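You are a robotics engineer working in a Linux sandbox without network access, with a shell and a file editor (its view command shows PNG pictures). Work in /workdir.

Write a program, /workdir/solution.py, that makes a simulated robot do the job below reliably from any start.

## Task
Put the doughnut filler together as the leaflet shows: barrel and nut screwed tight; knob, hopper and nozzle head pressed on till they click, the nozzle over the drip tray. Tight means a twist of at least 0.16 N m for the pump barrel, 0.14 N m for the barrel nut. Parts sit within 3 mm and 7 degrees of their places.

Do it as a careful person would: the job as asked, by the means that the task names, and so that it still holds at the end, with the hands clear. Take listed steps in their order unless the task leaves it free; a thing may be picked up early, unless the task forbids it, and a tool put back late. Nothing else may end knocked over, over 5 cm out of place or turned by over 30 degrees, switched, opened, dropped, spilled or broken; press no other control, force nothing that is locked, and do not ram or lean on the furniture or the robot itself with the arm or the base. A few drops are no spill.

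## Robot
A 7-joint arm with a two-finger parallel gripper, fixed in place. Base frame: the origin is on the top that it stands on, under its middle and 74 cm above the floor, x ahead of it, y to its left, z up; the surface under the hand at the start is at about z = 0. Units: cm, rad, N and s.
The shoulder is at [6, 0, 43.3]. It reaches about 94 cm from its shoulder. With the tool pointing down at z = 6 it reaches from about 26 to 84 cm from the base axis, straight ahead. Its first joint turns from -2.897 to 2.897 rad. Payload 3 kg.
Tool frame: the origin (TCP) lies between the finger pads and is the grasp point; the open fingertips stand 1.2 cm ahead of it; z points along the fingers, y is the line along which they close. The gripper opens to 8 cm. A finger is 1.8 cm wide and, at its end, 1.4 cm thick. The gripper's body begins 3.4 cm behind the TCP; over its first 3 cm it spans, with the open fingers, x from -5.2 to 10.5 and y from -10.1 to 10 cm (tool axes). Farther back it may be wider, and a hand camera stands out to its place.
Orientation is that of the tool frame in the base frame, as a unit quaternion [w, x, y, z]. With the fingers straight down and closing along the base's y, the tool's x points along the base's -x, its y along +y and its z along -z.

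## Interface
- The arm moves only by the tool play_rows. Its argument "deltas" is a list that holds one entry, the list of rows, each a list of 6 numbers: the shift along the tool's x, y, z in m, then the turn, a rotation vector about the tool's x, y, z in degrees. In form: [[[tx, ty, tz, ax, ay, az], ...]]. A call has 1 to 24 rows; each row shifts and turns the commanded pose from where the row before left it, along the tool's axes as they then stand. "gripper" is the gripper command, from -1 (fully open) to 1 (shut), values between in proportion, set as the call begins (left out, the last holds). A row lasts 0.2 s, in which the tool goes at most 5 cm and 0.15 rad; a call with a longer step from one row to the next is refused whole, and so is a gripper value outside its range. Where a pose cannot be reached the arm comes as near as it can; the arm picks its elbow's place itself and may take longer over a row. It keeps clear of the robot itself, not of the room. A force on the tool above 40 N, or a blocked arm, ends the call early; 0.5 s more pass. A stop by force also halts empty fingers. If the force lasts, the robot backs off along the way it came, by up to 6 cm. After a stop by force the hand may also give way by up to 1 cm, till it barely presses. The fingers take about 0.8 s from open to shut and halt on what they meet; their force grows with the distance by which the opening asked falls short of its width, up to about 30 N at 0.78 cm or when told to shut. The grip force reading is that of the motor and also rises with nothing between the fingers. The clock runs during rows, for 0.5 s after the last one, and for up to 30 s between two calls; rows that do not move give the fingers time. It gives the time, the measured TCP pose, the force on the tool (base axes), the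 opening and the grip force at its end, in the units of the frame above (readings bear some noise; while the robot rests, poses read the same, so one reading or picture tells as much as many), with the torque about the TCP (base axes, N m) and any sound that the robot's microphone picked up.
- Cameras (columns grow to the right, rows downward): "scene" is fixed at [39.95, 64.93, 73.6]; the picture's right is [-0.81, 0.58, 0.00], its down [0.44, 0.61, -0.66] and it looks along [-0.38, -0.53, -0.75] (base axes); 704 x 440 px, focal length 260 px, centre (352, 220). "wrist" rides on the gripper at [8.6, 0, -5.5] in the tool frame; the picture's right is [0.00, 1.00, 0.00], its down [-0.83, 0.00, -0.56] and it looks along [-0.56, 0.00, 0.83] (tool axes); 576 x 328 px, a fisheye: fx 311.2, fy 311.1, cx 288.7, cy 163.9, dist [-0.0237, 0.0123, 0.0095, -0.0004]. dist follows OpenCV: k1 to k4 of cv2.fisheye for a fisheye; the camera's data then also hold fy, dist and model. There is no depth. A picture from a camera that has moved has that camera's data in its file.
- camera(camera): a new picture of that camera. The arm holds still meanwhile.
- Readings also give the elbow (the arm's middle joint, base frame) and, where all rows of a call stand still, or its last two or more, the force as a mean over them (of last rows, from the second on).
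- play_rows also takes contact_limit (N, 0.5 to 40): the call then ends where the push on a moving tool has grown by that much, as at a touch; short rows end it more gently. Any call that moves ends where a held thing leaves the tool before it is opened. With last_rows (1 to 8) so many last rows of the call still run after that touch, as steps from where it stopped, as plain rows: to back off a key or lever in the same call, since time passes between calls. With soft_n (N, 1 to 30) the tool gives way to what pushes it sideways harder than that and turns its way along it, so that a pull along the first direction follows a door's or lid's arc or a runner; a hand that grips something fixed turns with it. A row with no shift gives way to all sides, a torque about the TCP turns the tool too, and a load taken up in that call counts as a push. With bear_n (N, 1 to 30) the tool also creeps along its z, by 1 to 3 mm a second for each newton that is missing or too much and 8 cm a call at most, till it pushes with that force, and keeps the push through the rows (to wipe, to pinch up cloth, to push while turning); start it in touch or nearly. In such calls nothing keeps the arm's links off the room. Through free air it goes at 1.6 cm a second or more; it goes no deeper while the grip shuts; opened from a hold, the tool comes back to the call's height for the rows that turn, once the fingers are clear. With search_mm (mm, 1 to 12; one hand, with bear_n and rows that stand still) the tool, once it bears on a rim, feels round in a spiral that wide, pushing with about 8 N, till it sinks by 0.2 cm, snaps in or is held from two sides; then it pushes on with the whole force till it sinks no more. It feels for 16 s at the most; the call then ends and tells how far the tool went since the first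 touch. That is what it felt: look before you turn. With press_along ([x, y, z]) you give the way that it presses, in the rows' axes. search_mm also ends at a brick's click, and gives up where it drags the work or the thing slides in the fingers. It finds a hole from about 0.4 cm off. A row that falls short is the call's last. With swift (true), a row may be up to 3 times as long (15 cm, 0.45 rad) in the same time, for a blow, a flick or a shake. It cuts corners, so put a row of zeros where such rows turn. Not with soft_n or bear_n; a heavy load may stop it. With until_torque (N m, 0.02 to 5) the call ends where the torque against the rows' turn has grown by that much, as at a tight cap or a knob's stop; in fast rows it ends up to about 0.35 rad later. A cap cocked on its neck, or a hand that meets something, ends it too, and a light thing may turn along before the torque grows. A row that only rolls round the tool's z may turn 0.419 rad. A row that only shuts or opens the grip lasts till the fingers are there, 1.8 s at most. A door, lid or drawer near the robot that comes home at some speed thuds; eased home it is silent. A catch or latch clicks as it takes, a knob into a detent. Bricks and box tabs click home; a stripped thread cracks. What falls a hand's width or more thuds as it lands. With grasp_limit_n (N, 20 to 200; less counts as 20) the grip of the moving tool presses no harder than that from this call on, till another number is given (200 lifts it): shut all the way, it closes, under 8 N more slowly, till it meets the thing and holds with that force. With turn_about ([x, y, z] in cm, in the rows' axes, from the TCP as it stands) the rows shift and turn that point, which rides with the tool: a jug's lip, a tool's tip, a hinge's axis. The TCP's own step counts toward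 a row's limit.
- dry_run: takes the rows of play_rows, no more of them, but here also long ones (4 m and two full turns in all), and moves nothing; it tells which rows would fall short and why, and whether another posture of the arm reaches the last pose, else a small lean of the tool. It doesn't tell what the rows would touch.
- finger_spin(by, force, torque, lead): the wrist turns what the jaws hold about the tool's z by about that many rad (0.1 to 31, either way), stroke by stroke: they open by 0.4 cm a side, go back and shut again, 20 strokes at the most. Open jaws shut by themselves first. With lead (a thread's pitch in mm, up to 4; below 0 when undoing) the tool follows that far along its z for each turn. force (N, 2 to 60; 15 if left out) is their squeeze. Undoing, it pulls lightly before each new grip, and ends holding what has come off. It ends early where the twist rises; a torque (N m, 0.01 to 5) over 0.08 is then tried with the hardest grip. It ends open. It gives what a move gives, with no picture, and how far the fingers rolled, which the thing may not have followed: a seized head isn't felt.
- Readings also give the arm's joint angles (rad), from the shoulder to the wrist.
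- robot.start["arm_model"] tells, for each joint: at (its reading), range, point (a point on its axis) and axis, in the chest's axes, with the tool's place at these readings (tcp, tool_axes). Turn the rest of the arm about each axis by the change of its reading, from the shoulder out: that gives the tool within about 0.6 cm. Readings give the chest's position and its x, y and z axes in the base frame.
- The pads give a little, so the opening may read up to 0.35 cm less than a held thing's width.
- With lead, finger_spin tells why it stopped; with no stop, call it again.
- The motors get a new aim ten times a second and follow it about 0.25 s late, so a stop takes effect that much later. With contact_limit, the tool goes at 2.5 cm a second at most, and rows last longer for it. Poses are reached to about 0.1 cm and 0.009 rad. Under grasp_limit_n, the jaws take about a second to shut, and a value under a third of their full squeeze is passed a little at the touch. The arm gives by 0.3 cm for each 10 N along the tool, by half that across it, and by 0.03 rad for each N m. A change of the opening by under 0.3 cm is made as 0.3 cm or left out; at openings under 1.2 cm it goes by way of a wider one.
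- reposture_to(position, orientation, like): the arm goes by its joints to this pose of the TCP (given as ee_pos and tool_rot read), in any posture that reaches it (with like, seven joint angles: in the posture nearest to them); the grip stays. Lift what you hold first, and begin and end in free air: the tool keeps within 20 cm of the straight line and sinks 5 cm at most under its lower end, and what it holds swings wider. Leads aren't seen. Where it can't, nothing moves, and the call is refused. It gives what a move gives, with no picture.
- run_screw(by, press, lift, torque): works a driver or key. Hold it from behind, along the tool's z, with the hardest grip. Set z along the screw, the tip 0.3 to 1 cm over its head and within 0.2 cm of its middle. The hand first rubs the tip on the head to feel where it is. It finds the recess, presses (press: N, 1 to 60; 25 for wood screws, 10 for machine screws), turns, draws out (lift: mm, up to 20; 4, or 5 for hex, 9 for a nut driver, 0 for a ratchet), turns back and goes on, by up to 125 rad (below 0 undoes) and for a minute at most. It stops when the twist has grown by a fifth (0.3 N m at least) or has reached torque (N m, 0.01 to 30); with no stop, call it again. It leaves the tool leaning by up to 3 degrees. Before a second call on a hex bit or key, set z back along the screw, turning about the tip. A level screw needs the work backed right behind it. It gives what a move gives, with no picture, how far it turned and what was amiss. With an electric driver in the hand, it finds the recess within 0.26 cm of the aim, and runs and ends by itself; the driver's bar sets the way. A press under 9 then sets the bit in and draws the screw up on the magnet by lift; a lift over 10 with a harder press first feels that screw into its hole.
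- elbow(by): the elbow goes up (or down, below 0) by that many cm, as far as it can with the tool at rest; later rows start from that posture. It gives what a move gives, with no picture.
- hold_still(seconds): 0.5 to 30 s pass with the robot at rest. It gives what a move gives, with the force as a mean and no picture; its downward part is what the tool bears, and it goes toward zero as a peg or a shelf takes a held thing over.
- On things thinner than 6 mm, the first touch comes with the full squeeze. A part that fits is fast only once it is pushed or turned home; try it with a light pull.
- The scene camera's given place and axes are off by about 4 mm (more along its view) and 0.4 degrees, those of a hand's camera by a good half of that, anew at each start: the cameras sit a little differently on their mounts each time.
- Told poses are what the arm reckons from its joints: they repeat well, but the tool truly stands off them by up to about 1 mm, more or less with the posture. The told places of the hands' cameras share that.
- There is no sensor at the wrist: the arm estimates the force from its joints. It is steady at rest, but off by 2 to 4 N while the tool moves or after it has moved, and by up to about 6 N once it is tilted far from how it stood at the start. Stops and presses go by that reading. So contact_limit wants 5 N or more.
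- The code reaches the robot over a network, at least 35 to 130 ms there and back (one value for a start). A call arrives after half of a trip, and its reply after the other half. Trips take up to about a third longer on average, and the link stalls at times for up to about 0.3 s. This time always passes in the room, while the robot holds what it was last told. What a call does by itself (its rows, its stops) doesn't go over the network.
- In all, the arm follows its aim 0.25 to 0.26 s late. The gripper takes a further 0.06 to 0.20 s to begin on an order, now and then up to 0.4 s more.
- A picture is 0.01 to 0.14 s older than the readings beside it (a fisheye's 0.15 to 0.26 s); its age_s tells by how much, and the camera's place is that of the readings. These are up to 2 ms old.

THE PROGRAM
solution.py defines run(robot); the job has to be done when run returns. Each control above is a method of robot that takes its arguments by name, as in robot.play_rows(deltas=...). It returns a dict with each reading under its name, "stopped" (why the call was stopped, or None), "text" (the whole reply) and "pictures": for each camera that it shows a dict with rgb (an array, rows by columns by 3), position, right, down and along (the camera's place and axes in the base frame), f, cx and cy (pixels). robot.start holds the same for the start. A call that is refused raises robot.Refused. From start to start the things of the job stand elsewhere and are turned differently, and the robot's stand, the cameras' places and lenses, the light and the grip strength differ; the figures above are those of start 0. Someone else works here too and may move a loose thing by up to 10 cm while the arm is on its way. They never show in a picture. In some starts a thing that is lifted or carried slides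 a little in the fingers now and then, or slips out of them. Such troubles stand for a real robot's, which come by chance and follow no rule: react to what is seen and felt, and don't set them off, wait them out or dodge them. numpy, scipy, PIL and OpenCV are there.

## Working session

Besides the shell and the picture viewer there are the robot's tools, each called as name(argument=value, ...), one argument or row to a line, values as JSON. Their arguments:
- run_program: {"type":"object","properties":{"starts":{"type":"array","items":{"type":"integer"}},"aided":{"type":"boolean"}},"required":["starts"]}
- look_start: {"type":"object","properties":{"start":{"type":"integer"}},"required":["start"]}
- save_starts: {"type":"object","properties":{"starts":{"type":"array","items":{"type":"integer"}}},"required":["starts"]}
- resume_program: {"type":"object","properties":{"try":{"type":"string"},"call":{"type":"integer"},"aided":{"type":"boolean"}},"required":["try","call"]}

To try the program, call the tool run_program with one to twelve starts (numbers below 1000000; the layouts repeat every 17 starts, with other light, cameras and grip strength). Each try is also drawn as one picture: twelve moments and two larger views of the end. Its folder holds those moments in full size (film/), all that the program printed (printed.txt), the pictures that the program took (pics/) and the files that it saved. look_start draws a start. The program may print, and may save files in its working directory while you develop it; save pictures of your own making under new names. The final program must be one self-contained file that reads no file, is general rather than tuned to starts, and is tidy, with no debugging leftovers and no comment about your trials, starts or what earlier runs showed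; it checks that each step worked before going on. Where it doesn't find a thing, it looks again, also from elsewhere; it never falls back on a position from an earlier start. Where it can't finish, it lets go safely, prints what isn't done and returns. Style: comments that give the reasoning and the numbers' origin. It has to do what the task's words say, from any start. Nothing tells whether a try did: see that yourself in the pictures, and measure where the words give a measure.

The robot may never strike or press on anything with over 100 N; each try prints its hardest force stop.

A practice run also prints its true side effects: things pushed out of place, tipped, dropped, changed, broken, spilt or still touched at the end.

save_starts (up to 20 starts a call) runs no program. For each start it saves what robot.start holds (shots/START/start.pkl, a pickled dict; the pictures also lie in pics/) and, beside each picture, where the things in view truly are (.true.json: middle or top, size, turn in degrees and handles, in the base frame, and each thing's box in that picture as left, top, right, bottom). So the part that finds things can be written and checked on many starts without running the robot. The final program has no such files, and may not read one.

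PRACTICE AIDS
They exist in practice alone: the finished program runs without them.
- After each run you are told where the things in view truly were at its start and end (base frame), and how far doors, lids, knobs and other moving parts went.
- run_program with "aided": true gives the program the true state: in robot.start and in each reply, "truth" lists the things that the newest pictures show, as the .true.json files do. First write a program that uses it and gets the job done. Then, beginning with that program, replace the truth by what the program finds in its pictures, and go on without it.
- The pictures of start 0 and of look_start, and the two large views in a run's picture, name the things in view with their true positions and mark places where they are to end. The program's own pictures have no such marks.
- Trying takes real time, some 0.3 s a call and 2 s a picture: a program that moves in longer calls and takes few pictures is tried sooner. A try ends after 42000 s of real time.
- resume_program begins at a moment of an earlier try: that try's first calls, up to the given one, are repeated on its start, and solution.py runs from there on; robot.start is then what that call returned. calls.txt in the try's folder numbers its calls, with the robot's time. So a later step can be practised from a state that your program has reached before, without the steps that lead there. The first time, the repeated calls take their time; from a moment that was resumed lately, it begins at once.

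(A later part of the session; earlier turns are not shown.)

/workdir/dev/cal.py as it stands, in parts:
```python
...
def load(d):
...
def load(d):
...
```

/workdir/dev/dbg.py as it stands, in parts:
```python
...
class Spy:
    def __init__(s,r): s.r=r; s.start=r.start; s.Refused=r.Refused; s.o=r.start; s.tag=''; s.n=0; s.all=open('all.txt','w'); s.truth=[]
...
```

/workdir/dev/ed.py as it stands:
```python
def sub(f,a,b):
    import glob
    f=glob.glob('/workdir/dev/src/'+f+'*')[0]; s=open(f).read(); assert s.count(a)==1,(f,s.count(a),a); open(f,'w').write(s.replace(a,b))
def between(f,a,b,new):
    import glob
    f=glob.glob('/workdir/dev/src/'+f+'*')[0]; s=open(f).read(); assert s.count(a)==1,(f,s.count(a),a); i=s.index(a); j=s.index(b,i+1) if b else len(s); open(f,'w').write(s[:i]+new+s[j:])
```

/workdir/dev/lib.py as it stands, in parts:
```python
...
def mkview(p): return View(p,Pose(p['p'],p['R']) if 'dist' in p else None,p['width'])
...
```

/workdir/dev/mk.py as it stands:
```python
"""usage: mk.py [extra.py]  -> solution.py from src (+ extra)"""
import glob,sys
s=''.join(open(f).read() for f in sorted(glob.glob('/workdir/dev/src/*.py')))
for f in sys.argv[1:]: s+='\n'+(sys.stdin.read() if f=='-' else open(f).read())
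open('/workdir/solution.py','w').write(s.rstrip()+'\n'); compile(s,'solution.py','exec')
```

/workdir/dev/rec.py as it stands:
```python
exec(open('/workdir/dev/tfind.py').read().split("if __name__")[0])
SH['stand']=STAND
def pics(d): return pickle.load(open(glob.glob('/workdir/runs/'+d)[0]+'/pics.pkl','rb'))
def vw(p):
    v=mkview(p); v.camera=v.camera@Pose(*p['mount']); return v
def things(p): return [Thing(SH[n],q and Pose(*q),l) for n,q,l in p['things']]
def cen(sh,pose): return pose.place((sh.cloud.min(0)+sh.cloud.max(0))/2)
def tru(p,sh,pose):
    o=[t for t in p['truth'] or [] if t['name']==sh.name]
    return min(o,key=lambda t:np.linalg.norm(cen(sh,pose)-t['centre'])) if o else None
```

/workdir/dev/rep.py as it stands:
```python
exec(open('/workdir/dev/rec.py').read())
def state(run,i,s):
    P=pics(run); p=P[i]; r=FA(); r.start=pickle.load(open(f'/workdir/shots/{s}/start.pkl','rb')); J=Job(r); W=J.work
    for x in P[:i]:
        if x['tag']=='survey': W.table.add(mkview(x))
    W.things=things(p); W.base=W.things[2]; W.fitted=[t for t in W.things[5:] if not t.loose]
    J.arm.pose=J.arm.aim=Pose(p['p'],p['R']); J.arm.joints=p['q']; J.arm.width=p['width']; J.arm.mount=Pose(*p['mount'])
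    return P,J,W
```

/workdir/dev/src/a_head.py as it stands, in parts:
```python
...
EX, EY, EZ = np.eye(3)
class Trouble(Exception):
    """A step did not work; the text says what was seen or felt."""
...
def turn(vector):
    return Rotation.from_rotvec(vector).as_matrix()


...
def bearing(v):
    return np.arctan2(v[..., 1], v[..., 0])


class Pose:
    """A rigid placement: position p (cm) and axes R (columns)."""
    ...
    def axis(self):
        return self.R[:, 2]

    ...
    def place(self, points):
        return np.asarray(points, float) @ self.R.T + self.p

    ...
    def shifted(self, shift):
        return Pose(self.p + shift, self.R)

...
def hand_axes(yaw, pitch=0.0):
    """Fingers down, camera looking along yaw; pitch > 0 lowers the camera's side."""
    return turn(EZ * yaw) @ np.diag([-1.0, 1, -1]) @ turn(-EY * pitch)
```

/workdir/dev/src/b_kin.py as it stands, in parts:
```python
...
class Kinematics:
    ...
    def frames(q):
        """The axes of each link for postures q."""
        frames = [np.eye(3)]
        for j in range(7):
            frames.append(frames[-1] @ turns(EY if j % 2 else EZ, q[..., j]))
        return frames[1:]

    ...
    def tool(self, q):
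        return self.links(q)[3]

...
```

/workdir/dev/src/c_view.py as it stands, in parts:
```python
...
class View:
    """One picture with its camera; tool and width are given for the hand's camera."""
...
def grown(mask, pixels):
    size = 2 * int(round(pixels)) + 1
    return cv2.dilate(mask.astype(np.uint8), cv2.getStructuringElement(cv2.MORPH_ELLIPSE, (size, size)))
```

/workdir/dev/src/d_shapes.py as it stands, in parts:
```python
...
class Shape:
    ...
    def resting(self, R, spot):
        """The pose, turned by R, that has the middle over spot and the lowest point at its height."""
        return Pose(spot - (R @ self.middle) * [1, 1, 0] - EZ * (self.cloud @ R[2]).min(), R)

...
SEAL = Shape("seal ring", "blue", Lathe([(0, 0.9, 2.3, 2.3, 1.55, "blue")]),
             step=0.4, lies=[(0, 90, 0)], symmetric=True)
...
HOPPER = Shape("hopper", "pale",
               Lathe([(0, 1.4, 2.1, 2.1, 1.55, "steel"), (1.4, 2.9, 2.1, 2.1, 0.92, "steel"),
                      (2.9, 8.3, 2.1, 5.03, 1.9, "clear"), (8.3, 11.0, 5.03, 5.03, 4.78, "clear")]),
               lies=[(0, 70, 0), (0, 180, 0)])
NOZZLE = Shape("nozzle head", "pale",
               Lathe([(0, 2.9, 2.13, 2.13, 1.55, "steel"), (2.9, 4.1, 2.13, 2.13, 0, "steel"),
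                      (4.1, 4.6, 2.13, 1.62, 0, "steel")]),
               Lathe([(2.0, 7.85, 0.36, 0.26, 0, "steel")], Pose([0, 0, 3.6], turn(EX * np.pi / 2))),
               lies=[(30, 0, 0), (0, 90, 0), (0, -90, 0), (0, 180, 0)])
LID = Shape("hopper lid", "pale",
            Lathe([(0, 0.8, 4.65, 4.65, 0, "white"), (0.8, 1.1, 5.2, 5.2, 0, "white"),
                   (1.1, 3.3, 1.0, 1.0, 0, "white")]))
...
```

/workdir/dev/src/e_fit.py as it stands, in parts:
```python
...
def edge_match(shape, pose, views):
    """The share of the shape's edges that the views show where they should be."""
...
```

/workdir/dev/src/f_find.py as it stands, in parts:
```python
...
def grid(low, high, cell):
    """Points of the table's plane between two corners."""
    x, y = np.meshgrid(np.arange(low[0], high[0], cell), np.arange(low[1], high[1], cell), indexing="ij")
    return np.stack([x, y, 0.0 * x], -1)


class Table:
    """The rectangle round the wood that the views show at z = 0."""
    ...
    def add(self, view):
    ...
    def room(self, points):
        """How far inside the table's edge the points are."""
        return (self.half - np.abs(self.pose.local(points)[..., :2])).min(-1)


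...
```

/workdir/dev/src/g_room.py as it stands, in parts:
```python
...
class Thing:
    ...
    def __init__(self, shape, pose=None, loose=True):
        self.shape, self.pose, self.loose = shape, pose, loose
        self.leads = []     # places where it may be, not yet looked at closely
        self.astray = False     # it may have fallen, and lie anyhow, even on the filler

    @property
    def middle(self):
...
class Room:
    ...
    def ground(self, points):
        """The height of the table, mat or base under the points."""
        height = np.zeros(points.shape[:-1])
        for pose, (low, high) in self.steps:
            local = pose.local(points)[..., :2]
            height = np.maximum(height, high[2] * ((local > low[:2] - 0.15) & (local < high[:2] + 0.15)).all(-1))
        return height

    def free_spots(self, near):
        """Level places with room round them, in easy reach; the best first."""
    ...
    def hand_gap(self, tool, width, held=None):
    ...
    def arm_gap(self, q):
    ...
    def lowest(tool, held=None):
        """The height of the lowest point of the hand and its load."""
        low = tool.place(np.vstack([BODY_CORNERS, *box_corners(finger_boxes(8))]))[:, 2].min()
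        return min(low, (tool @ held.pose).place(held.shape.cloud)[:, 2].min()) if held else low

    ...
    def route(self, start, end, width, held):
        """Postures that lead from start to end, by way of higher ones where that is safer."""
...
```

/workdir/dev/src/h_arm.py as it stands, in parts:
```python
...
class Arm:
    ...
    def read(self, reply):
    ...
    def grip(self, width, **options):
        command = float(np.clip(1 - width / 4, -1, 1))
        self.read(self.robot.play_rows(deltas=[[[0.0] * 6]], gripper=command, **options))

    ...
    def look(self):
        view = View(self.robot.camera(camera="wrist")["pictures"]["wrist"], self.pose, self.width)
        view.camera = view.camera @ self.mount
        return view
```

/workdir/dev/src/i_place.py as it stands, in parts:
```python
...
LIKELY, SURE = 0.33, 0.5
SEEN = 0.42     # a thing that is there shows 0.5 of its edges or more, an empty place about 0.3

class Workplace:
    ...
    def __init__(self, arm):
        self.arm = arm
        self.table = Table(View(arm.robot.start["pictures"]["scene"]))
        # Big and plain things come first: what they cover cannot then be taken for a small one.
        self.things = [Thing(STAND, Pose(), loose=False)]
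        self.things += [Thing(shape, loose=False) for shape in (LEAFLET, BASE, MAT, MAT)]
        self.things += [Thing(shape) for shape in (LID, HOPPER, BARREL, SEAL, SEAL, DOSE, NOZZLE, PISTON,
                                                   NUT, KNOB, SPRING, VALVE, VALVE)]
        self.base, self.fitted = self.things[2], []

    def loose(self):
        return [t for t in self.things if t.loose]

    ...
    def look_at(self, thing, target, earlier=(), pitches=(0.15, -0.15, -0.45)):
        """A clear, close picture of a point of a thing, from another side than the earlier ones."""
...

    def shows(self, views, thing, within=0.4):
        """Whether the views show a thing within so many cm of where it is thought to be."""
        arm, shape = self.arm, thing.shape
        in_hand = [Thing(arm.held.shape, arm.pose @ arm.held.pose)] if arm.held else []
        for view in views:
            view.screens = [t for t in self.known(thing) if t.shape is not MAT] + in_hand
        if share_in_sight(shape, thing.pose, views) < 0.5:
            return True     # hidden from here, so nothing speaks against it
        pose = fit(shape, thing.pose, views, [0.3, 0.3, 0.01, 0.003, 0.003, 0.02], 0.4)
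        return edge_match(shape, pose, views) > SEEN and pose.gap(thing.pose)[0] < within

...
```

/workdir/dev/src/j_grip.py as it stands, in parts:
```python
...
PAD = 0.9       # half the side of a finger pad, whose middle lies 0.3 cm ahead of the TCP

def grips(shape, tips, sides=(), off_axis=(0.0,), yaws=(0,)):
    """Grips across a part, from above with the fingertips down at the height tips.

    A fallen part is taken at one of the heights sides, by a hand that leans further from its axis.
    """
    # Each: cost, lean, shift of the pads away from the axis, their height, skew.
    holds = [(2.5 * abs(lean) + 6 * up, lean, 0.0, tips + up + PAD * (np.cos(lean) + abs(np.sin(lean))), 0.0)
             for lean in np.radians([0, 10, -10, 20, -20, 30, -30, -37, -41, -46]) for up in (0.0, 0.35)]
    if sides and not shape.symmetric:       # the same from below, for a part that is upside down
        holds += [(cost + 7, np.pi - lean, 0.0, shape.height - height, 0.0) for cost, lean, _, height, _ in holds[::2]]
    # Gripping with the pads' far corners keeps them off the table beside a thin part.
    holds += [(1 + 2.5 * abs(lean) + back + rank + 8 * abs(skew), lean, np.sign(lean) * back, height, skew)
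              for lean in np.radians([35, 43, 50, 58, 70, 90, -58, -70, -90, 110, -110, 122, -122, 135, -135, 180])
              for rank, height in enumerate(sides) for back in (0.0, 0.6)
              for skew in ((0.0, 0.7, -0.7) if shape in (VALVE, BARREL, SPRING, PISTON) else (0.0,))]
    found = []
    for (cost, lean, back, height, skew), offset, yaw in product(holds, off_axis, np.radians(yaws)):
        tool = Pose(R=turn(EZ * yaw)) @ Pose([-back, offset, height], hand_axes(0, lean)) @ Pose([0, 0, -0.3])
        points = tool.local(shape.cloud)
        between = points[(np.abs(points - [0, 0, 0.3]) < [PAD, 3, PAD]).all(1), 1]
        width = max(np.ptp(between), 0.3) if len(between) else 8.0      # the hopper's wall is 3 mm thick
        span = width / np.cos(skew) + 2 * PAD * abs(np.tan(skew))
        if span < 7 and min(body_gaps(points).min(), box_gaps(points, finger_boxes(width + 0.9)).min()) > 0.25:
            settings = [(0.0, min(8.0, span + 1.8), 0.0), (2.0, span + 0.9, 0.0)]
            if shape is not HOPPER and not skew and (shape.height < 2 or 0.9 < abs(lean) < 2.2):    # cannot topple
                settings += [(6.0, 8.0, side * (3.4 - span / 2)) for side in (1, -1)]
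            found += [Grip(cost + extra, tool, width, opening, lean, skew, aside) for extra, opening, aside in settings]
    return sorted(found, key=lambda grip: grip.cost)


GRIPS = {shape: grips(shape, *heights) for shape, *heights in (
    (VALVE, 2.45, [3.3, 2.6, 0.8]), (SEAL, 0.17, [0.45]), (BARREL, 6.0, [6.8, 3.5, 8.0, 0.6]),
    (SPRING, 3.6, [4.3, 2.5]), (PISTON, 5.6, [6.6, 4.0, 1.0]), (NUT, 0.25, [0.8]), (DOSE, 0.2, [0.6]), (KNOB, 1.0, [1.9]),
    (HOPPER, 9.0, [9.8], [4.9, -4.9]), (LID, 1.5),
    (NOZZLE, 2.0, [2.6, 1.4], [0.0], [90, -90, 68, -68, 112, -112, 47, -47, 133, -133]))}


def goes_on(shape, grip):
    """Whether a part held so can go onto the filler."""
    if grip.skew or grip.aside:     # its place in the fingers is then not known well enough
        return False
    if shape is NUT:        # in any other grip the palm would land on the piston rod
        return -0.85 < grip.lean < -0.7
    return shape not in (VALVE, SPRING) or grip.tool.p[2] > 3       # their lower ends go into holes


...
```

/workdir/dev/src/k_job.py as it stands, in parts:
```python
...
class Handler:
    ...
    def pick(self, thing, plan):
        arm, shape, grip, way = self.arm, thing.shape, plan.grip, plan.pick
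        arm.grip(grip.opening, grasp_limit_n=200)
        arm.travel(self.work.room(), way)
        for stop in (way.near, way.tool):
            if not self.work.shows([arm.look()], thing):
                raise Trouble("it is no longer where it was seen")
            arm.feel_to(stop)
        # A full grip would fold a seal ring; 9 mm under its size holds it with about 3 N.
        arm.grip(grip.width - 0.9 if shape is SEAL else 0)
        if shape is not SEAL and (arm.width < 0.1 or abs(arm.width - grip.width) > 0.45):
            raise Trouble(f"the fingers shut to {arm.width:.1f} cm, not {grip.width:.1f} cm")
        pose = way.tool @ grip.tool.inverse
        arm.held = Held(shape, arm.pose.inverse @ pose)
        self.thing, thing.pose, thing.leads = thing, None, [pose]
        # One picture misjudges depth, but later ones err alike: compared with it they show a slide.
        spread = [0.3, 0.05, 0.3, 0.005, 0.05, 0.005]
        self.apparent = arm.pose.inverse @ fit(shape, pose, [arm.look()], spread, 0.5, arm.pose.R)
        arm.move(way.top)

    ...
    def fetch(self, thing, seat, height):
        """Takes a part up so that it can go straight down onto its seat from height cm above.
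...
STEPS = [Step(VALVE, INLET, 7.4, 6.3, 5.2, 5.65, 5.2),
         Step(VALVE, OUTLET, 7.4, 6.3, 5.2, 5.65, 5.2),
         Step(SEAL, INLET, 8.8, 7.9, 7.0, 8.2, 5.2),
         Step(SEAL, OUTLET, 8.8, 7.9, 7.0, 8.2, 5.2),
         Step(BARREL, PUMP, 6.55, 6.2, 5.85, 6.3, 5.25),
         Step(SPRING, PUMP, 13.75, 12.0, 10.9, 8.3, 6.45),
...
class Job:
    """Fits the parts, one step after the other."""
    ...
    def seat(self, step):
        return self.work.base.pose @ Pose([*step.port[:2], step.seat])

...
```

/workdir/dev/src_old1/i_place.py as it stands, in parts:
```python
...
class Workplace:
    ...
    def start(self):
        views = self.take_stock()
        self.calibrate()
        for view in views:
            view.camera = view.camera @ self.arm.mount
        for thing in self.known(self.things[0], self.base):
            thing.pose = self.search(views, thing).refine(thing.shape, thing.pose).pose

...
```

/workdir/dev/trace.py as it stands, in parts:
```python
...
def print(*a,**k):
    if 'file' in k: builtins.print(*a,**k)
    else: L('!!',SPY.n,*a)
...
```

```bash
cd /workdir && python3 - <<'E'
exec(open('dev/ed.py').read())
sub('j_','[90, -90, 68, -68, 112, -112, 47, -47, 133, -133]','[90, -90, 68, -68, 112, -112, 47, -47, 133, -133, 0, 180]')
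sub('g_','''        self.astray = False     # it may have fallen, and lie anyhow, even on the filler
''','''        self.astray = False     # it may have fallen, and lie anyhow, even on the filler
        self.missed_at = np.inf     # its middle when it last seemed to be gone
''')
sub('k_','''        for stop in (way.near, way.tool):
            if not self.work.shows([arm.look()], thing):
                raise Trouble("it is no longer where it was seen")
''','''        # A part found again just where it seemed to be gone is only hard to see from above.
        faint = np.linalg.norm(thing.middle - thing.missed_at) < 0.5
        for stop in (way.near, way.tool):
            if not faint and not self.work.shows([arm.look()], thing, least=BARE):
                thing.missed_at = thing.middle
                raise Trouble("it is no longer where it was seen")
''')
sub('i_','''SEEN = 0.42     # a thing that is there shows 0.5 of its edges or more, an empty place about 0.3''','''# Shares of a shape's edges: an empty place shows less than BARE, a thing in good contrast more than SEEN.
BARE, SEEN = 0.3, 0.42''')
sub('i_','def shows(self, views, thing, within=0.4):','def shows(self, views, thing, within=0.4, least=SEEN):')
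sub('i_','edge_match(shape, pose, views) > SEEN and pose.gap','edge_match(shape, pose, views) > least and pose.gap')
E
python3 dev/mk.py dev/dbg.py dev/trace.py
cat > dev/tfall.py <<'E'
exec(open('/workdir/dev/rep.py').read())
run,s=sys.argv[1],int(sys.argv[1].split('start')[1]); n=int(sys.argv[2]); rng=np.random.default_rng(s)
P=pics(run)
for k in map(int,sys.argv[3:]):
    step=STEPS[k]; shape=step.shape; i=[i for i,p in enumerate(P) if p['step']==k][0]
    for ri,rest in enumerate(shape.rests[1:]):
      out=[]
      for _ in range(n):
        _,J,W=state(run,i,s); t=[t for t in W.loose() if t.shape is shape][0]; W.locate=lambda t:None; t0=time.time(); room=W.room(t)
        R=rest
        if shape is NOZZLE and abs(rest[2,0])>.9: R=turn(EX*.24)@rest
        while 1:
            f=rng.random(); spot=(t.middle*f+(1-f)*W.base.pose.p+rng.normal(0,6,3))*[1,1,0]; spot[2]=room.ground(spot)
            pose=shape.resting(turn(EZ*rng.uniform(0,7))@R,spot); c=pose.place(shape.cloud)
            if room.tree.query(c)[0].min()>.5 and np.ptp(room.ground(c))==0 and spot[2]<1 and W.table.room(spot)>3: break
        t.pose=pose; ch=[]
        def pick(t,p): J.handler.thing=t; ch.append('%s%d>%d'%('' if t.shape is shape else t.shape.name,p.cost,np.degrees(p.goal.tilt)))
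        def sd(w,g): J.handler.thing.pose=g
        J.handler.pick=pick; J.handler.set_down=sd
        try: J.handler.fetch(t,J.seat(step).shifted(EZ*(step.lowest-step.seat)),step.clear+1.5-step.lowest)
        except Trouble as e: ch.append('FAIL%s gap%.1f'%(spot[:2].round(),room.tree.query(c)[0].min()))
        out.append(' '.join(ch)+' %ds'%(time.time()-t0))
      print(shape.name,np.degrees(Rotation.from_matrix(rest).as_rotvec()).round(),' | '.join(out),flush=True)
E
(timeout 550 python3 dev/tfall.py 024_start31 4 11 > /tmp/f1 2>&1 & timeout 550 python3 dev/tfall.py 024_start33 4 11 > /tmp/f2 2>&1; wait); cat /tmp/f1 /tmp/f2
```

```text
nozzle head [30.  0.  0.] 1>0 1>0 3s | 4>0 1>0 3s | 3>0 1>0 1s | 1>0 1>0 1s
nozzle head [ 0. 90.  0.] FAIL[33. 33.] gap3.5 4s | FAIL[29. 39.] gap0.8 2s | FAIL[27. 33.] gap0.5 2s | FAIL[30. 32.] gap1.5 3s
nozzle head [  0. -90.   0.] 7>0 1s | FAIL[31. 37.] gap1.2 3s | 6>89 5>89 5>89 5>89 5>89 FAIL[29. 40.] gap5.1 56s | 5>0 1s
nozzle head [  0. 180.   0.] 7>180 14>89 6>89 5>89 5>89 FAIL[31. 37.] gap5.9 110s | 9>89 6>89 5>89 5>89 5>89 FAIL[30. 40.] gap2.3 86s | 22>89 6>89 5>89 5>89 5>89 FAIL[29. 37.] gap4.5 64s | 9>89 6>89 5>89 5>89 5>89 FAIL[32. 43.] gap8.7 60s
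nozzle head [30.  0.  0.] 2>0 0s | 0>0 0s | 6>0 1>0 2s | 1>0 0s
nozzle head [ 0. 90.  0.] 7>89 10>0 1>0 4s | 6>89 11>0 1>0 6s | 10>0 1>0 1s | FAIL[21. 22.] gap2.2 3s
nozzle head [  0. -90.   0.] 9>89 6>0 8s | 6>0 1s | 5>0 0s | FAIL[41. 25.] gap4.8 4s
nozzle head [  0. 180.   0.] 8>89 6>0 24s | 9>89 5>89 4>89 4>89 4>89 FAIL[28. 47.] gap20.0 48s | 9>89 5>89 11>0 1>0 33s | 7>180 12>89 5>89 11>0 1>0 69s
```

```bash
cd /workdir && grep -n -B3 -A12 "^BODY" dev/src/*.py | cut -d: -f2- | cut -c1-170 | sed 's/^dev.src.[a-z_]*.py-//' | head -40; cat > /tmp/t.py <<'E'
exec(open('/workdir/dev/rep.py').read())
P,J,W=state('024_start31',30,31); room=W.room(); spot=next(room.free_spots(np.array([50,0,0.])))
for g in GRIPS[NOZZLE]:
    if abs(g.tool.R[1,1])>.99 and g.tool.R[1,1]>0 and g.opening>5.5 and not g.aside:
        o=[]
        for R in [np.eye(3),turn(EX*.24)@turn(EY*np.pi/2),turn(EX*.24)@turn(-EY*np.pi/2),turn(EY*np.pi)]:
            t=NOZZLE.resting(R,spot)@g.tool; o.append('%.1f'%room.hand_gap(t,g.opening) if t.axis[2]<-.3 else '-')
        print(np.degrees(g.lean).round(),g.tool.place([0,0,.3]),'%.1f'%g.width,*o)
E
python3 /tmp/t.py | grep -v -E "^-?(90|70|110|122)"
```

```text
36-    return np.minimum(box_gaps(points, HAND_BOXES), box_gaps(LENS.local(points), CAMERA_BOX))
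37-
38-
39:BODY_CORNERS = np.vstack([*box_corners(HAND_BOXES), *LENS.place(box_corners(CAMERA_BOX))])
40-
41-

43-    """Bilinear values of a picture at pixel places of any shape; 0 outside."""
44-    count = uv.size // 2
45-    grid = np.zeros((count // 256 + 1, 256, 2), np.float32)     # remap wants a 2-D grid
count] = uv.reshape(-1, 2)
47-    values = cv2.remap(image, grid, None, cv2.INTER_LINEAR)
])[:count].reshape(uv.shape[:-1] + image.shape[2:])
49-
50-

35.0 [-0.6  0.   1.4] 4.3 -0.7 0.3 - -
50.0 [0.  0.  1.4] 4.3 -3.5 -0.9 - -
43.0 [-0.6  0.   1.4] 4.3 -2.2 1.2 - -
58.0 [0.  0.  1.4] 4.3 -4.9 -0.6 - -
-58.0 [0.  0.  1.4] 4.3 -0.9 - -0.5 -
50.0 [-0.6  0.   1.4] 4.3 -3.5 1.8 - -
58.0 [-0.6  0.   1.4] 4.3 -4.9 2.3 - -
-58.0 [0.6 0.  1.4] 4.3 -0.9 - 0.9 -
180.0 [0.  0.  1.7] 4.3 - - - 3.0
170.0 [0.    0.    1.557] 4.3 - - - 3.0
190.0 [0.    0.    1.557] 4.3 - - - 3.0
160.0 [0.    0.    1.446] 4.3 - -6.6 - 3.0
200.0 [0.    0.    1.446] 4.3 - - -1.7 3.0
135.0 [0.  0.  1.4] 4.3 - -2.1 - 2.4
-135.0 [0.  0.  1.4] 4.3 - - -0.8 -0.8
150.0 [0.    0.    1.371] 4.3 - -4.8 - 3.0
210.0 [0.    0.    1.371] 4.3 - - -0.8 1.8
135.0 [-0.6  0.   1.4] 4.3 - -1.5 - 2.4
-135.0 [0.6 0.  1.4] 4.3 - - 1.4 -0.8
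217.0 [0.   0.   1.34] 4.3 - - -0.7 0.8
221.0 [0.   0.   1.33] 4.3 - - -0.8 0.0
226.0 [0.    0.    1.327] 4.3 - - -0.8 -0.9
180.0 [0.  0.  1.4] 4.3 - - - 3.0
180.0 [-0.6  0.   1.4] 4.3 - - - 3.0
```

```bash
cd /workdir && python3 - <<'E'
exec(open('dev/ed.py').read())
sub('j_','[90, -90, 68, -68, 112, -112, 47, -47, 133, -133, 0, 180]','np.outer([90, 68, 112, 47, 133, 20, 160], [1, -1]).ravel()')
E
python3 dev/mk.py dev/dbg.py dev/trace.py; sed -i 's/if abs(g.tool.R\[1,1\])>.99 and/if abs(g.tool.R[1,1])>.9 and g.tool.R[0,1]>0 and/' /tmp/t.py; python3 /tmp/t.py | grep -v -E "^-?(90|70|110|122|1[5-9]0|2[0-9][0-9])"
(timeout 500 python3 dev/tfall.py 024_start31 4 11 > /tmp/f1 2>&1 & timeout 500 python3 dev/tfall.py 024_start33 4 11 > /tmp/f2 2>&1; wait); cat /tmp/f1 /tmp/f2
```

```text
35.0 [-0.564  0.205  2.6  ] 4.3 0.0 0.6 - -
43.0 [-0.564  0.205  2.6  ] 4.3 -1.0 1.4 - -
50.0 [-0.564  0.205  2.6  ] 4.3 -2.3 2.2 - -
43.0 [0.  0.  1.4] 4.3 -2.2 0.8 - -
35.0 [-0.564  0.205  1.4  ] 4.3 -0.7 0.6 - -
58.0 [-0.564  0.205  2.6  ] 4.3 -3.7 3.0 - -
50.0 [0.  0.  1.4] 4.3 -3.5 1.6 - -
43.0 [-0.564  0.205  1.4  ] 4.3 -2.2 1.4 - -
58.0 [0.  0.  1.4] 4.3 -4.9 2.5 - -
50.0 [-0.564  0.205  1.4  ] 4.3 -3.5 2.2 - -
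58.0 [-0.564  0.205  1.4  ] 4.3 -4.9 3.0 - -
135.0 [-0.564  0.205  2.6  ] 4.3 - -1.4 - 1.2
135.0 [0.  0.  1.4] 4.3 - -2.0 - 2.4
-135.0 [0.  0.  1.4] 4.3 - - -13.1 -0.8
135.0 [-0.564  0.205  1.4  ] 4.3 - -1.4 - 2.4
-135.0 [ 0.564 -0.205  1.4  ] 4.3 - - -8.1 -0.8
nozzle head [30.  0.  0.] 1>0 1>0 3s | 4>0 1>0 3s | 3>0 1>0 2s | 1>0 1>0 2s
nozzle head [ 0. 90.  0.] FAIL[33. 33.] gap3.5 2s | FAIL[29. 39.] gap0.8 4s | FAIL[27. 33.] gap0.5 2s | FAIL[30. 32.] gap1.5 2s
nozzle head [  0. -90.   0.] 11>89 8>0 8s | FAIL[31. 37.] gap1.2 8s | 8>89 8>0 7s | 4>0 0s
nozzle head [30.  0.  0.] 2>0 0s | 0>0 0s | 6>0 1>0 2s | 1>0 0s
nozzle head [ 0. 90.  0.] 6>89 7>0 1>0 6s | 7>0 1>0 1s | 4>0 1>0 1s | FAIL[21. 22.] gap2.2 2s
nozzle head [  0. -90.   0.] 10>89 5>0 4s | 6>0 0s | 5>0 0>0 0s | FAIL[41. 25.] gap4.8 3s
nozzle head [  0. 180.   0.] 9>89 5>0 25s | 9>89 11>0 0>0 28s | 9>89 8>0 1>0 32s | 9>89 6>0 28s
```

```bash
cd /workdir && python3 - <<'E'
exec(open('dev/ed.py').read())
sub('j_','def grips(shape, tips, sides=(), off_axis=(0.0,), yaws=(0,)):','def grips(shape, tips, sides=(), frames=(Pose(),)):')
sub('j_','''by a hand that leans further from its axis.
''','''by a hand that leans further from its axis.
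    The jaws close along the y of each of the frames.
''')
sub('j_','''    for (cost, lean, back, height, skew), offset, yaw in product(holds, off_axis, np.radians(yaws)):
        tool = Pose(R=turn(EZ * yaw)) @ Pose([-back, offset, height], hand_axes(0, lean)) @ Pose([0, 0, -0.3])
''','''    for (cost, lean, back, height, skew), frame in product(holds, frames):
        tool = frame @ Pose([-back, 0, height], hand_axes(0, lean)) @ Pose([0, 0, -0.3])
''')
between('j_','    (HOPPER, 9.0, [9.8]','def goes_on','''    (HOPPER, 9.0, [9.8], [Pose(EY * 4.9), Pose(EY * -4.9)]), (LID, 1.5),
    (NOZZLE, 2.0, [2.6, 1.4],
     [Pose(R=turn(EZ * sign * yaw)) for yaw in np.radians([90, 68, 112, 47, 133, 20, 160]) for sign in (1, -1)]))}
# As a last resort, a nozzle head that lies in a tight place is lifted out by its spout.
GRIPS[NOZZLE] += [grip._replace(cost=grip.cost + GRIPS[NOZZLE][-1].cost) for grip in grips(NOZZLE, -PAD, frames=[
    Pose([0, -3.6, 3.6], turn(EY * roll) @ turn(EZ * yaw)) for roll, yaw in product([np.pi / 2, -np.pi / 2], repeat=2)])]


''')
E
python3 dev/mk.py dev/dbg.py dev/trace.py; python3 - <<'E'
exec(open('/workdir/dev/rep.py').read())
g=[g for g in GRIPS[NOZZLE] if g.width<2]; print(len(GRIPS[NOZZLE]),len(g),g[0].cost,sorted(set(round(x.width,2) for x in g)))
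E
sed -i 's/for ri,rest in enumerate(shape.rests\[1:\]):/for ri,rest in enumerate(shape.rests[1:] if shape is not NOZZLE else shape.rests[2:4]):/' dev/tfall.py
(timeout 500 python3 dev/tfall.py 024_start31 4 11 > /tmp/f1 2>&1 & timeout 500 python3 dev/tfall.py 024_start33 6 11 > /tmp/f2 2>&1; wait); cat /tmp/f1 /tmp/f2
```

```text
2572 122 13.923254218582704 [np.float64(0.49), np.float64(0.5)]
nozzle head [ 0. 90.  0.] FAIL[32. 35.] gap0.9 7s | 8>89 9>0 1>0 7s | 7>89 9>0 1>0 9s | 5>89 9>0 1>0 12s
nozzle head [  0. -90.   0.] FAIL[33. 33.] gap1.4 7s | FAIL[29. 39.] gap0.7 8s | 15>89 6>0 10s | 11>89 8>0 15s
nozzle head [ 0. 90.  0.] 8>89 8>0 1>0 8s | 9>0 1>0 3s | FAIL[22. 24.] gap2.0 5s | 6>89 7>0 1>0 8s | 7>0 1>0 3s | 4>0 1>0 3s
nozzle head [  0. -90.   0.] 10>89 5>0 11s | 6>0 1s | 5>0 0>0 0s | 14>89 9>0 15s | 5>0 0>0 1s | 5>0 1s
```

```bash
cd /workdir && (timeout 570 python3 dev/tfall.py 024_start31 5 1 4 5 6 7 8 9 10 > /tmp/f1 2>&1 & timeout 570 python3 dev/tfall.py 024_start33 5 1 4 5 6 7 8 9 10 > /tmp/f2 2>&1; wait); cat /tmp/f1 /tmp/f2 | sed 's/ [0-9]*s//g; s/  */ /g'
```

```text
valve [ 0. 91. 0.] FAIL[18. 10.] gap2.7 | FAIL[14. 18.] gap0.5 | FAIL[ 4. 21.] gap5.4 | FAIL[19. 12.] gap0.7 | 16>91 8>0
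valve [ 0. 180. 0.] FAIL[13. 17.] gap1.9 | FAIL[14. 16.] gap2.2 | FAIL[ 8. 14.] gap3.2 | FAIL[11. 14.] gap3.7 | 11>180 13>91 5>0
pump barrel [ 0. 91. 0.] 5>0 0>0 | 9>91 5>0 0>0 | 13>0 0>0 | 10>0 0>0 | 10>91 6>0 0>0
valve [ 0. 91. 0.] 17>91 5>0 | 8>0 | 7>0 | 15>91 7>0 | 10>91 4>0
valve [ 0. 180. 0.] 7>180 13>91 6>0 | 15>91 7>0 | 7>180 13>91 6>0 | 23>91 7>0 | 19>91 7>0
pump barrel [ 0. 91. 0.] 5>0 0>0 | 5>0 0>0 | 5>0 0>0 | 5>0 0>0 | 6>0
```

```bash
cd /workdir && sed -n '/^class Table/,/^class Search/p' dev/src/f_find.py | head -50; cat runs/026_start47/all.txt | cut -c1-200 | head -8; cat dev/src/h_arm.py
```

```text
class Table:
    """The rectangle round the wood that the views show at z = 0."""

    def __init__(self, view):
        self.points = grid([-65, -110], [125, 110], 1.0)    # all that the arm reaches, and a little more
        self.wood = np.zeros(self.points.shape[:2], bool)
        self.add(view)

    def add(self, view):
        self.wood |= sample(view.colours["wood"] * view.open, view.project(self.points)) > 0.6
        wood = cv2.morphologyEx(self.wood.astype(np.uint8), cv2.MORPH_OPEN, np.ones((3, 3)))
        count, labels, stats, _ = cv2.connectedComponentsWithStats(grown(wood, 2))
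        if count < 2:
            raise Trouble("no table is in sight")
        top = (labels == 1 + np.argmax(stats[1:, cv2.CC_STAT_AREA])) & (wood > 0)
        middle, size, degrees = cv2.minAreaRect(self.points[top][:, :2].astype(np.float32))
        self.pose, self.half = Pose([*middle, 0], turn(EZ * np.radians(degrees))), np.array(size) / 2
        self.border = divided(self.pose.place(np.array([[1, 1, 0], [1, -1, 0], [-1, -1, 0], [-1, 1, 0]])
                                              * [*(self.half - 1.5), 0]), 30)

    def room(self, points):
        """How far inside the table's edge the points are."""
        return (self.half - np.abs(self.pose.local(points)[..., :2])).min(-1)


class Search:
1 play_r  t0.9 p[28.66, -29.89, 33.1] F[-0.1, -0.3, 0.0] Mz-0.03 w8.0/0   q [-0.91 -0.37 -0.01  2.75 -0.01  0.77 -0.92]
2 play_r {'gripper': -1.0} t1.7 p[28.66, -29.89, 33.11] F[0.0, -0.3, 0.0] Mz-0.03 w8.0/0   q [-0.91 -0.37 -0.01  2.75 -0.01  0.77 -0.92]
3 play_r {'contact_limit': 25} t2.5 p[28.66, -29.89, 33.58] F[0.2, -1.1, 0.0] Mz-0.03 w8.0/0   q [-0.91 -0.39 -0.01  2.74 -0.01  0.78 -0.92]
4 play_r  t3.3 p[28.65, -29.88, 33.56] F[0.2, -1.3, -0.2] Mz-0.04 w8.0/0   q [-0.91 -0.38 -0.01  2.74 -0.01  0.78 -0.92]
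5 play_r {'gripper': -1.0} t4.1 p[28.65, -29.88, 33.56] F[0.2, -1.3, 0.0] Mz-0.04 w8.0/0   q [-0.91 -0.38 -0.01  2.74 -0.01  0.78 -0.92]
6 play_r {'contact_limit': 25} t4.9 p[28.67, -29.89, 34.14] F[-0.3, -1.7, 1.0] Mz-0.02 w8.0/0   q [-0.91 -0.4  -0.01  2.74 -0.01  0.8  -0.92]
7 play_r  t5.6 p[28.67, -29.89, 34.12] F[-0.1, -1.5, 1.1] Mz-0.02 w8.0/0   q [-0.91 -0.4  -0.01  2.74 -0.01  0.8  -0.92]
8 play_r {'gripper': -1.0} t6.4 p[28.67, -29.89, 34.12] F[-0.4, -1.5, 1.1] Mz-0.01 w8.0/0   q [-0.91 -0.4  -0.01  2.74 -0.01  0.8  -0.92]
# ------------------------------------------------------------------ the arm

class Arm:
    """Moves the hand and keeps the newest readings.

    Rows count from the commanded pose, which the readings only scatter around; aim follows it.
    """

    def __init__(self, robot):
        self.robot, self.kinematics = robot, Kinematics(robot.start)
        self.mount = Pose()     # the hand camera's true place, seen from its told one
        self.held, self.heard = None, ""
        self.failed = []        # tool poses that led to trouble: a second try goes about it otherwise
        self.read(robot.start)
        self.aim = self.errand = self.pose
        self.camera = self.pose.inverse @ View(robot.start["pictures"]["wrist"]).camera

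    def read(self, reply):
        w, x, y, z = reply["tool_rot"]
        self.pose = Pose(reply["ee_pos"], Rotation.from_quat([x, y, z, w]).as_matrix())
        self.joints, self.width = np.array(reply["joint angles"]), reply["width"]
        self.twist, self.stopped = reply["moment"][2], reply.get("stopped") or ""
        self.heard += str(reply.get("heard", ""))
        if self.stopped:
            self.aim = self.pose
        if self.held and (self.width < 0.06 or "left the tool" in self.stopped):
            self.held = None
            raise Trouble("it slipped out of the fingers")

    def follow(self, path, **options):
        """Goes through the poses, one a row; tells whether it got to the last."""
        for first in range(0, len(path), 24):
            poses = [self.aim, *path[first:first + 24]]
            steps = [a.inverse @ b for a, b in zip(poses, poses[1:])]
            rows = [np.r_[step.p / 100, np.degrees(turn_vector(step.R))].tolist() for step in steps]
            self.aim = poses[-1]
            self.read(self.robot.play_rows(deltas=[rows], **options))
            if self.stopped or self.pose.gap(self.aim)[0] > 1.3:    # 40 N bend the arm by 1.2 cm
                return False
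        return True

    def line(self, goal, speed=10.0, **options):
        """Goes straight to goal at speed (cm/s); tells whether it got there."""
        start = self.aim
        distance, angle = start.gap(goal)
        count = int(max(distance / (0.2 * speed), angle / 0.1)) + 1
        arrived = self.follow([start.toward(goal, (i + 1) / count) for i in range(count)], **options)
        if "on the row's line" in self.stopped:
            self.aim = start.toward(goal, (self.pose.p - start.p) @ (goal.p - start.p) / (distance ** 2 + 1e-4))
        return arrived

    def move(self, goal, speed=10.0):
        """A straight move through what should be free air."""
        if not self.line(goal, speed):
            raise Trouble(f"the arm did not get through: {self.stopped or 'it fell short'}")

    def feel_to(self, goal):
        """A slow straight move to a pose beside a thing; it stops at a touch of 10 N."""
        self.line(goal, contact_limit=10)
        if self.pose.gap(goal)[0] > 0.4:
            raise Trouble("the hand did not get down to it")

    def rise(self, height, speed=10.0):
        return self.line(self.aim.shifted(EZ * height), speed)

    def grip(self, width, **options):
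        command = float(np.clip(1 - width / 4, -1, 1))
        self.read(self.robot.play_rows(deltas=[[[0.0] * 6]], gripper=command, **options))

    def bear(self, force, seconds, **options):
        """Pushes straight down with a steady force (N), following what gives way."""
        self.read(self.robot.play_rows(deltas=[[[0.0] * 6] * round(5 * seconds)], bear_n=force,
                                       press_along=(-self.pose.R[2]).tolist(), **options))
        self.aim = self.pose

    def spin(self, **options):
        self.read(self.robot.finger_spin(**options))
        self.aim = self.pose

    def swing(self, posture, goal=None, halvings=4):
        """Turns the joints evenly to a posture; a long or refused move is made in halves."""
        goal, middle = goal or self.kinematics.tool(posture), (self.joints + posture) / 2
        if np.linalg.norm(self.kinematics.tool(middle).p - (self.pose.p + goal.p) / 2) < 12:
            x, y, z, w = Rotation.from_matrix(goal.R).as_quat().tolist()
            try:
                reply = self.robot.reposture_to(position=goal.p.tolist(), orientation=[w, x, y, z],
                                                like=posture.tolist())
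            except self.robot.Refused:
                reply = None
            if reply:
                self.aim = goal
                self.read(reply)
                if self.stopped:
                    raise Trouble(f"the arm was stopped: {self.stopped}")
                return
        if not halvings:
            self.move(goal)
            return
        self.swing(middle, None, halvings - 1)
        self.swing(posture, goal, halvings - 1)

    def travel(self, room, approach):
        """From free air to the top of an approach."""
        self.errand = approach.tool
        *between, last = room.route(self.joints, approach.posture, self.width, self.held)
        for posture in between:
            self.swing(posture)
        self.swing(last, approach.top)

    def look(self):
        view = View(self.robot.camera(camera="wrist")["pictures"]["wrist"], self.pose, self.width)
        view.camera = view.camera @ self.mount
        return view
```

save_starts(
  starts=[47],
)

```text
shots/47: start.pkl, pics/000_scene.true.json, pics/000_wrist.true.json
```

```bash
cd /workdir && cat > /tmp/t.py <<'E'
exec(open('/workdir/dev/rep.py').read())
ims=[]
for s in [13,30,47]:
    r=FA(); r.start=pickle.load(open(f'/workdir/shots/{s}/start.pkl','rb')); J=Job(r); W=J.work
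    print(s,W.table.pose.p,W.table.half,np.degrees(bearing(W.table.pose.R[:,0])).round(),W.room().hand_gap(J.arm.pose,8),W.room().arm_gap(J.arm.joints))
v=View(r.start['pictures']['scene']); im=r.start['pictures']['scene']['rgb'][:,:,::-1].copy(); m=(v.colours['wood']*v.open*255).astype(np.uint8)
cv2.imwrite('a.png',cv2.resize(np.hstack([im,np.dstack([m]*3)]),None,fx=.7,fy=.7))
E
rm -f a.png; python3 /tmp/t.py; grep -n -B2 -A12 '"wood"' dev/src/c_view.py | head -60
```

```text
13 [42.914  0.926  0.   ] [65.406 43.262] 46.0 3.0 3.0
30 [42.5 -1.5  0. ] [63.64  41.719] 45.0 3.0 3.0
47 [55.25 10.75  0.  ] [48.79  42.073] 45.0 -4.813530707518289 -1.2830322539961685
92-    grey = ramp(bluer, 0.1, 0.22) * ramp(bluer, 0.95, 0.7)
93-    dark = grey * ramp(light, -0.22, -0.42)
94:    return {"wood": ramp(np.abs(bluer), 0.2, 0.1) * ramp(np.abs(redder), 0.15, 0.08) * ramp(light, -1.0, -0.7),
95-            "pale": grey - dark, "dark": dark, "black": dark * unlike_mat(dark, light, bluer),
96-            "blue": ramp(bluer, 0.75, 1.05), "red": ramp(redder, 0.2, 0.4)}
97-
98-
99-class View:
100-    """One picture with its camera; tool and width are given for the hand's camera."""
101-
102-    def __init__(self, picture, tool=None, width=8.0):
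103-        self.rgb = np.asarray(picture["rgb"])
104-        axes = np.array([picture["right"], picture["down"], picture["along"]]).T
105-        self.camera = Pose(picture["position"], turn(turn_vector(axes)))
106-        self.focal = np.array([picture["f"], picture.get("fy", picture["f"])])
```

View /workdir/a.png

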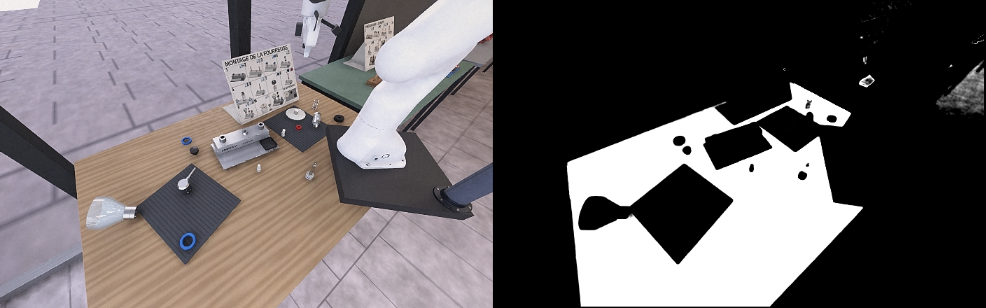

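```bash
cd /workdir && python3 - <<'E'
exec(open('dev/ed.py').read())
sub('f_','''    def __init__(self, view):
        self.points = grid([-65, -110], [125, 110], 1.0)    # all that the arm reaches, and a little more
        self.wood = np.zeros(self.points.shape[:2], bool)
        self.add(view)
''','''    def __init__(self, view, hand):
        self.points = grid([-65, -110], [125, 110], 1.0)    # all that the arm reaches, and a little more
        self.wood = np.linalg.norm((self.points - hand)[..., :2], axis=-1) < 3      # the hand starts over it
        self.add(view)
''')
sub('f_','''        count, labels, stats, _ = cv2.connectedComponentsWithStats(grown(wood, 2))''','''        count, labels, stats, _ = cv2.connectedComponentsWithStats(grown(wood, 5))     # things cut it apart''')
sub('i_','Table(View(arm.robot.start["pictures"]["scene"]))','Table(View(arm.robot.start["pictures"]["scene"]), arm.pose.p)')
E
python3 dev/mk.py dev/dbg.py dev/trace.py; cat > /tmp/t.py <<'E'
exec(open('/workdir/dev/rep.py').read())
for l in range(17):
  o=[]
  for s in [l,l+17]+[47]*(l==13):
    r=FA(); r.start=pickle.load(open(f'/workdir/shots/{s}/start.pkl','rb')); J=Job(r); W=J.work
    o.append('%d,%d %.1f'%(*sorted(W.table.half),min(W.room().hand_gap(J.arm.pose,8),W.room().arm_gap(J.arm.joints))))
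    d=sorted(glob.glob(f'/workdir/runs/02*_start{s}'))
    if d:
        for x in pics(d[-1].split('/')[-1]):
            if x['tag']=='survey': W.table.add(mkview(x))
        o[-1]+=' (%d,%d)'%tuple(sorted(W.table.half))
  print(l,' | '.join(o))
E
python3 /tmp/t.py
```

```text
0 41,64 3.0 (42,65) | 41,65 3.0 (42,64)
1 39,65 3.0 | 42,65 3.0
2 42,66 3.0 (42,66) | 41,63 3.0 (43,65)
3 41,58 3.0 (42,65) | 42,60 3.0 (42,65)
4 42,64 3.0 (42,65) | 42,65 3.0
5 41,65 3.0 | 42,61 3.0 (42,65)
6 41,65 3.0 | 42,64 3.0 (42,65)
7 32,52 3.0 | 42,63 3.0 (42,66)
8 42,64 3.0 | 42,65 3.0
9 42,65 3.0 | 42,64 3.0
10 41,63 -1.4 | 41,64 3.0 (42,65)
11 44,67 3.0 | 42,65 3.0 (42,65)
12 41,64 3.0 | 42,65 3.0 (42,65)
13 43,65 3.0 | 41,63 3.0 | 42,65 3.0 (42,65)
14 43,66 3.0 | 42,65 3.0 (42,66)
15 35,65 3.0 | 42,66 3.0
16 42,64 3.0 | 42,64 3.0 (42,65)
```

```bash
cd /workdir && cat > /tmp/t.py <<'E'
exec(open('/workdir/dev/rep.py').read())
r=FA(); r.start=pickle.load(open(f'/workdir/shots/10/start.pkl','rb')); J=Job(r); W=J.work
print(J.arm.pose.p,W.table.pose.p,W.table.room(J.arm.pose.p),W.room().hand_gap(J.arm.pose,8),W.room().arm_gap(J.arm.joints))
E
python3 /tmp/t.py; grep -n -B6 -A4 "no clear" runs/026_start45/log.txt | sed 's/  */ /g' | cut -c1-110| head -24; grep -n -B5 -A1 "did not get through" runs/026_start53/log.txt | sed 's/  */ /g' | cut -c1-150; ./al 026_start53 191 197
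```

```text
[ 26.05 -34.54  31.94] [41.75  2.25  0.  ] 4.6032605572271095 -1.4477062419607023 2.113670129303955
43- pick 179 lean0 cost 0.0 0.6 0.0 w3.71 to [ 30.47 -28.83 7. ]
44-!! 183 seal ring: it is no longer in the fingers
45- shows 63 filler base True 0.86 0.09 err[0. 0.18 0.4 ] tilt0/0
46-== 189 seal ring 334.4
47- sight 65 seal ring 0.27 1.26 err[ -0.03 -18.73 -0.05] tilt0/0
48- insp 199 68 seal ring 0.00 [ 30.17 -29.03 0.36] err[ -0.33 -18.93 -5.34] tilt2/0
49:!! 206 seal ring: there is no clear way for the arm
50- shows 72 filler base True 0.86 0.07 err[0. 0.18 0.4 ] tilt0/0
51-== 214 seal ring 378.8
52- sight 74 seal ring 0.27 1.30 err[ -0.03 -18.73 -0.05] tilt0/0
53- insp 224 77 seal ring 0.00 [ 30.05 -28.97 0.38] err[ -0.45 -18.87 -5.32] tilt2/0
54:!! 231 seal ring: there is no clear way for the arm
55- shows 81 filler base True 0.87 0.07 err[0. 0.18 0.4 ] tilt0/0
56-== 239 seal ring 424.8
57- sight 83 seal ring 0.27 1.28 err[ -0.03 -18.73 -0.05] tilt0/0
58- insp 249 86 seal ring 0.00 [ 30.13 -29.02 0.39] err[ -0.37 -18.92 -5.31] tilt2/0
40- pick 177 lean0 cost 0.0 0.4 0.0 w3.56 to [46.83 -0.62 7. ]
41- hand 65 err[-0.09 0.14 0. ] tilt0/0
42- shows 65 filler base True 0.86 0.05 err[-0.24 0.07 0.4 ] tilt0/0
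43- rel 183 [46.92 -0.58 6.97] [0.6, 1.3, 0.6] 
44- sight 67 seal ring 0.98 1.85 err[-0.07 0.08 -1.75] tilt0/0
45:!! 195 seal ring: the arm did not get through: stopped in row 2: the force on the tool passed its limit at 65 N (the readings are from after the st
46- shows 69 filler base True 0.91 0.04 err[-0.24 0.07 0.4 ] tilt0/0
191 repost  t361.6 p[46.84,-0.62,13.71] F[-0.6,-0.4,-1.0] Mz-0.2 w3.4/0  
192 {'cl': 10} t363.2 p[46.86,-0.53,11.1] F[-0.7,1.5,-0.1] Mz0.0 w3.4/0  
193 {'cl': 31} t368.7 p[46.9,-0.54,7.95] F[-4.7,5.3,17.7] Mz0.01 w3.4/1  
194 {'cl': 31} t370.3 p[46.91,-0.56,7.31] F[-7.5,5.4,23.3] Mz-0.08 w3.4/1  
195  t371.2 p[46.92,-0.58,7.33] F[-1.3,3.5,0.4] Mz-0.1 w3.4/0 stopped in row 2: the force on the tool passed its limit at 65 N 
196 {'gripper': -0.125} t372.3 p[46.92,-0.58,7.32] F[-1.6,4.3,0.6] Mz-0.03 w4.48/0  
197 {'cl': 25} t375.5 p[46.83,-0.52,13.77] F[-0.1,1.0,0.9] Mz-0.08 w4.48/0  
```

save_starts(
  starts=[45],
)

```text
shots/45: start.pkl, pics/000_scene.true.json, pics/000_wrist.true.json
```

```bash
cd /workdir && ./al 026_start45 199 207 q | cut -c1-150; cat > /tmp/t.py <<'E'
exec(open('/workdir/dev/rep.py').read())
P,J,W=state('026_start45',70,45); t=[t for t in W.loose() if t.shape is SEAL]; t=min(t,key=lambda t:np.linalg.norm(t.pose.p-[30,-29,0])); t.astray=True
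def tr(room,a):
    print('to',a.tool.p,a.posture,a.cost,room.safe_height,room.lowest(a.top),room.lowest(J.arm.pose))
    sc=room.sweep_cost
    def f(s,e,w,h):
        c=sc(s,e,w,h); k=room.kinematics
        if np.allclose(s,J.arm.joints) or np.allclose(e,a.posture): print(k.tool(s).p,k.tool(e).p,c,min(room.hand_gap(k.tool(q),w) for q in np.linspace(s,e,20)).__round__(1),min(room.arm_gap(q) for q in np.linspace(s,e,20)).__round__(1))
        return c
    room.sweep_cost=f; room.route(J.arm.joints,a.posture,J.arm.width,None); sys.exit()
J.arm.travel=tr
W.look_at(t,(W.base.pose@Pose([-6.5,0,3])).place(SEAL.middle),[vw(P[69]),vw(P[70])])
E
python3 /tmp/t.py 2>&1 | grep -v -E '^ ' | tail -16
```

```text
199 camera 68 
200 repost  t358.9 p[42.68,3.93,16.41] F[-1.6,-0.9,-1.6] Mz0.03 w4.81/0   q [ 0.27  0.16 -0.07  2.75  1.04  0.24 -2.23]
201 repost  t361.3 p[23.59,32.55,18.86] F[0.6,-0.7,-1.4] Mz-0.22 w4.81/0   q [ 1.14  0.07 -0.07  2.75  0.29  0.43 -2.52]
202 repost  t362.3 p[23.6,32.53,13.86] F[1.3,-1.4,0.6] Mz-0.26 w4.81/0   q [ 0.97  0.26  0.1   2.71  0.32  0.29 -2.55]
203 camera 69 
204 repost  t364.2 p[23.6,32.52,18.89] F[0.8,-0.1,-1.4] Mz-0.22 w4.81/0   q [ 0.8   0.07  0.26  2.75  0.23  0.44 -2.47]
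205 repost  t366.4 p[12.67,36.54,13.83] F[1.4,-1.1,-1.2] Mz-0.16 w4.81/0   q [ 0.74  0.32  0.55  2.66 -0.81  0.41 -3.36]
206 camera 70 
207 {'gripper': -0.47750000000000004} t367.8 p[12.66,36.54,13.84] F[1.0,-1.0,-1.4] Mz-0.12 w5.92/0   q [ 0.74  0.32  0.55  2.66 -0.81  0.41 -3.36]
to [ 24.468 -15.331  13.821] [-0.991  0.315 -0.12   2.768 -2.168 -0.212  0.194] 0.7470742175713865 12.5 12.5 12.49833981967536
[12.685 36.489 13.826] [12.685 36.489 18.826] 11.603438475849043 2.0 3.0
[12.685 36.489 13.826] [12.922 37.776 38.743] inf -1.3 2.4
[12.685 36.489 13.826] [ 24.468 -15.331  13.821] 55.25656447726834 0.8 3.0
[12.685 36.489 13.826] [ 35.565 -24.537  38.743] 7.560010619800861 1.6 3.0
[12.685 36.489 13.826] [ 53.316 -25.344  58.504] inf -0.8 3.0
[12.685 36.489 13.826] [ 24.468 -15.331  18.821] 12.55302431752048 1.8 3.0
[ 35.565 -24.537  38.743] [ 24.468 -15.331  13.821] 0.0 3.0 3.0
```

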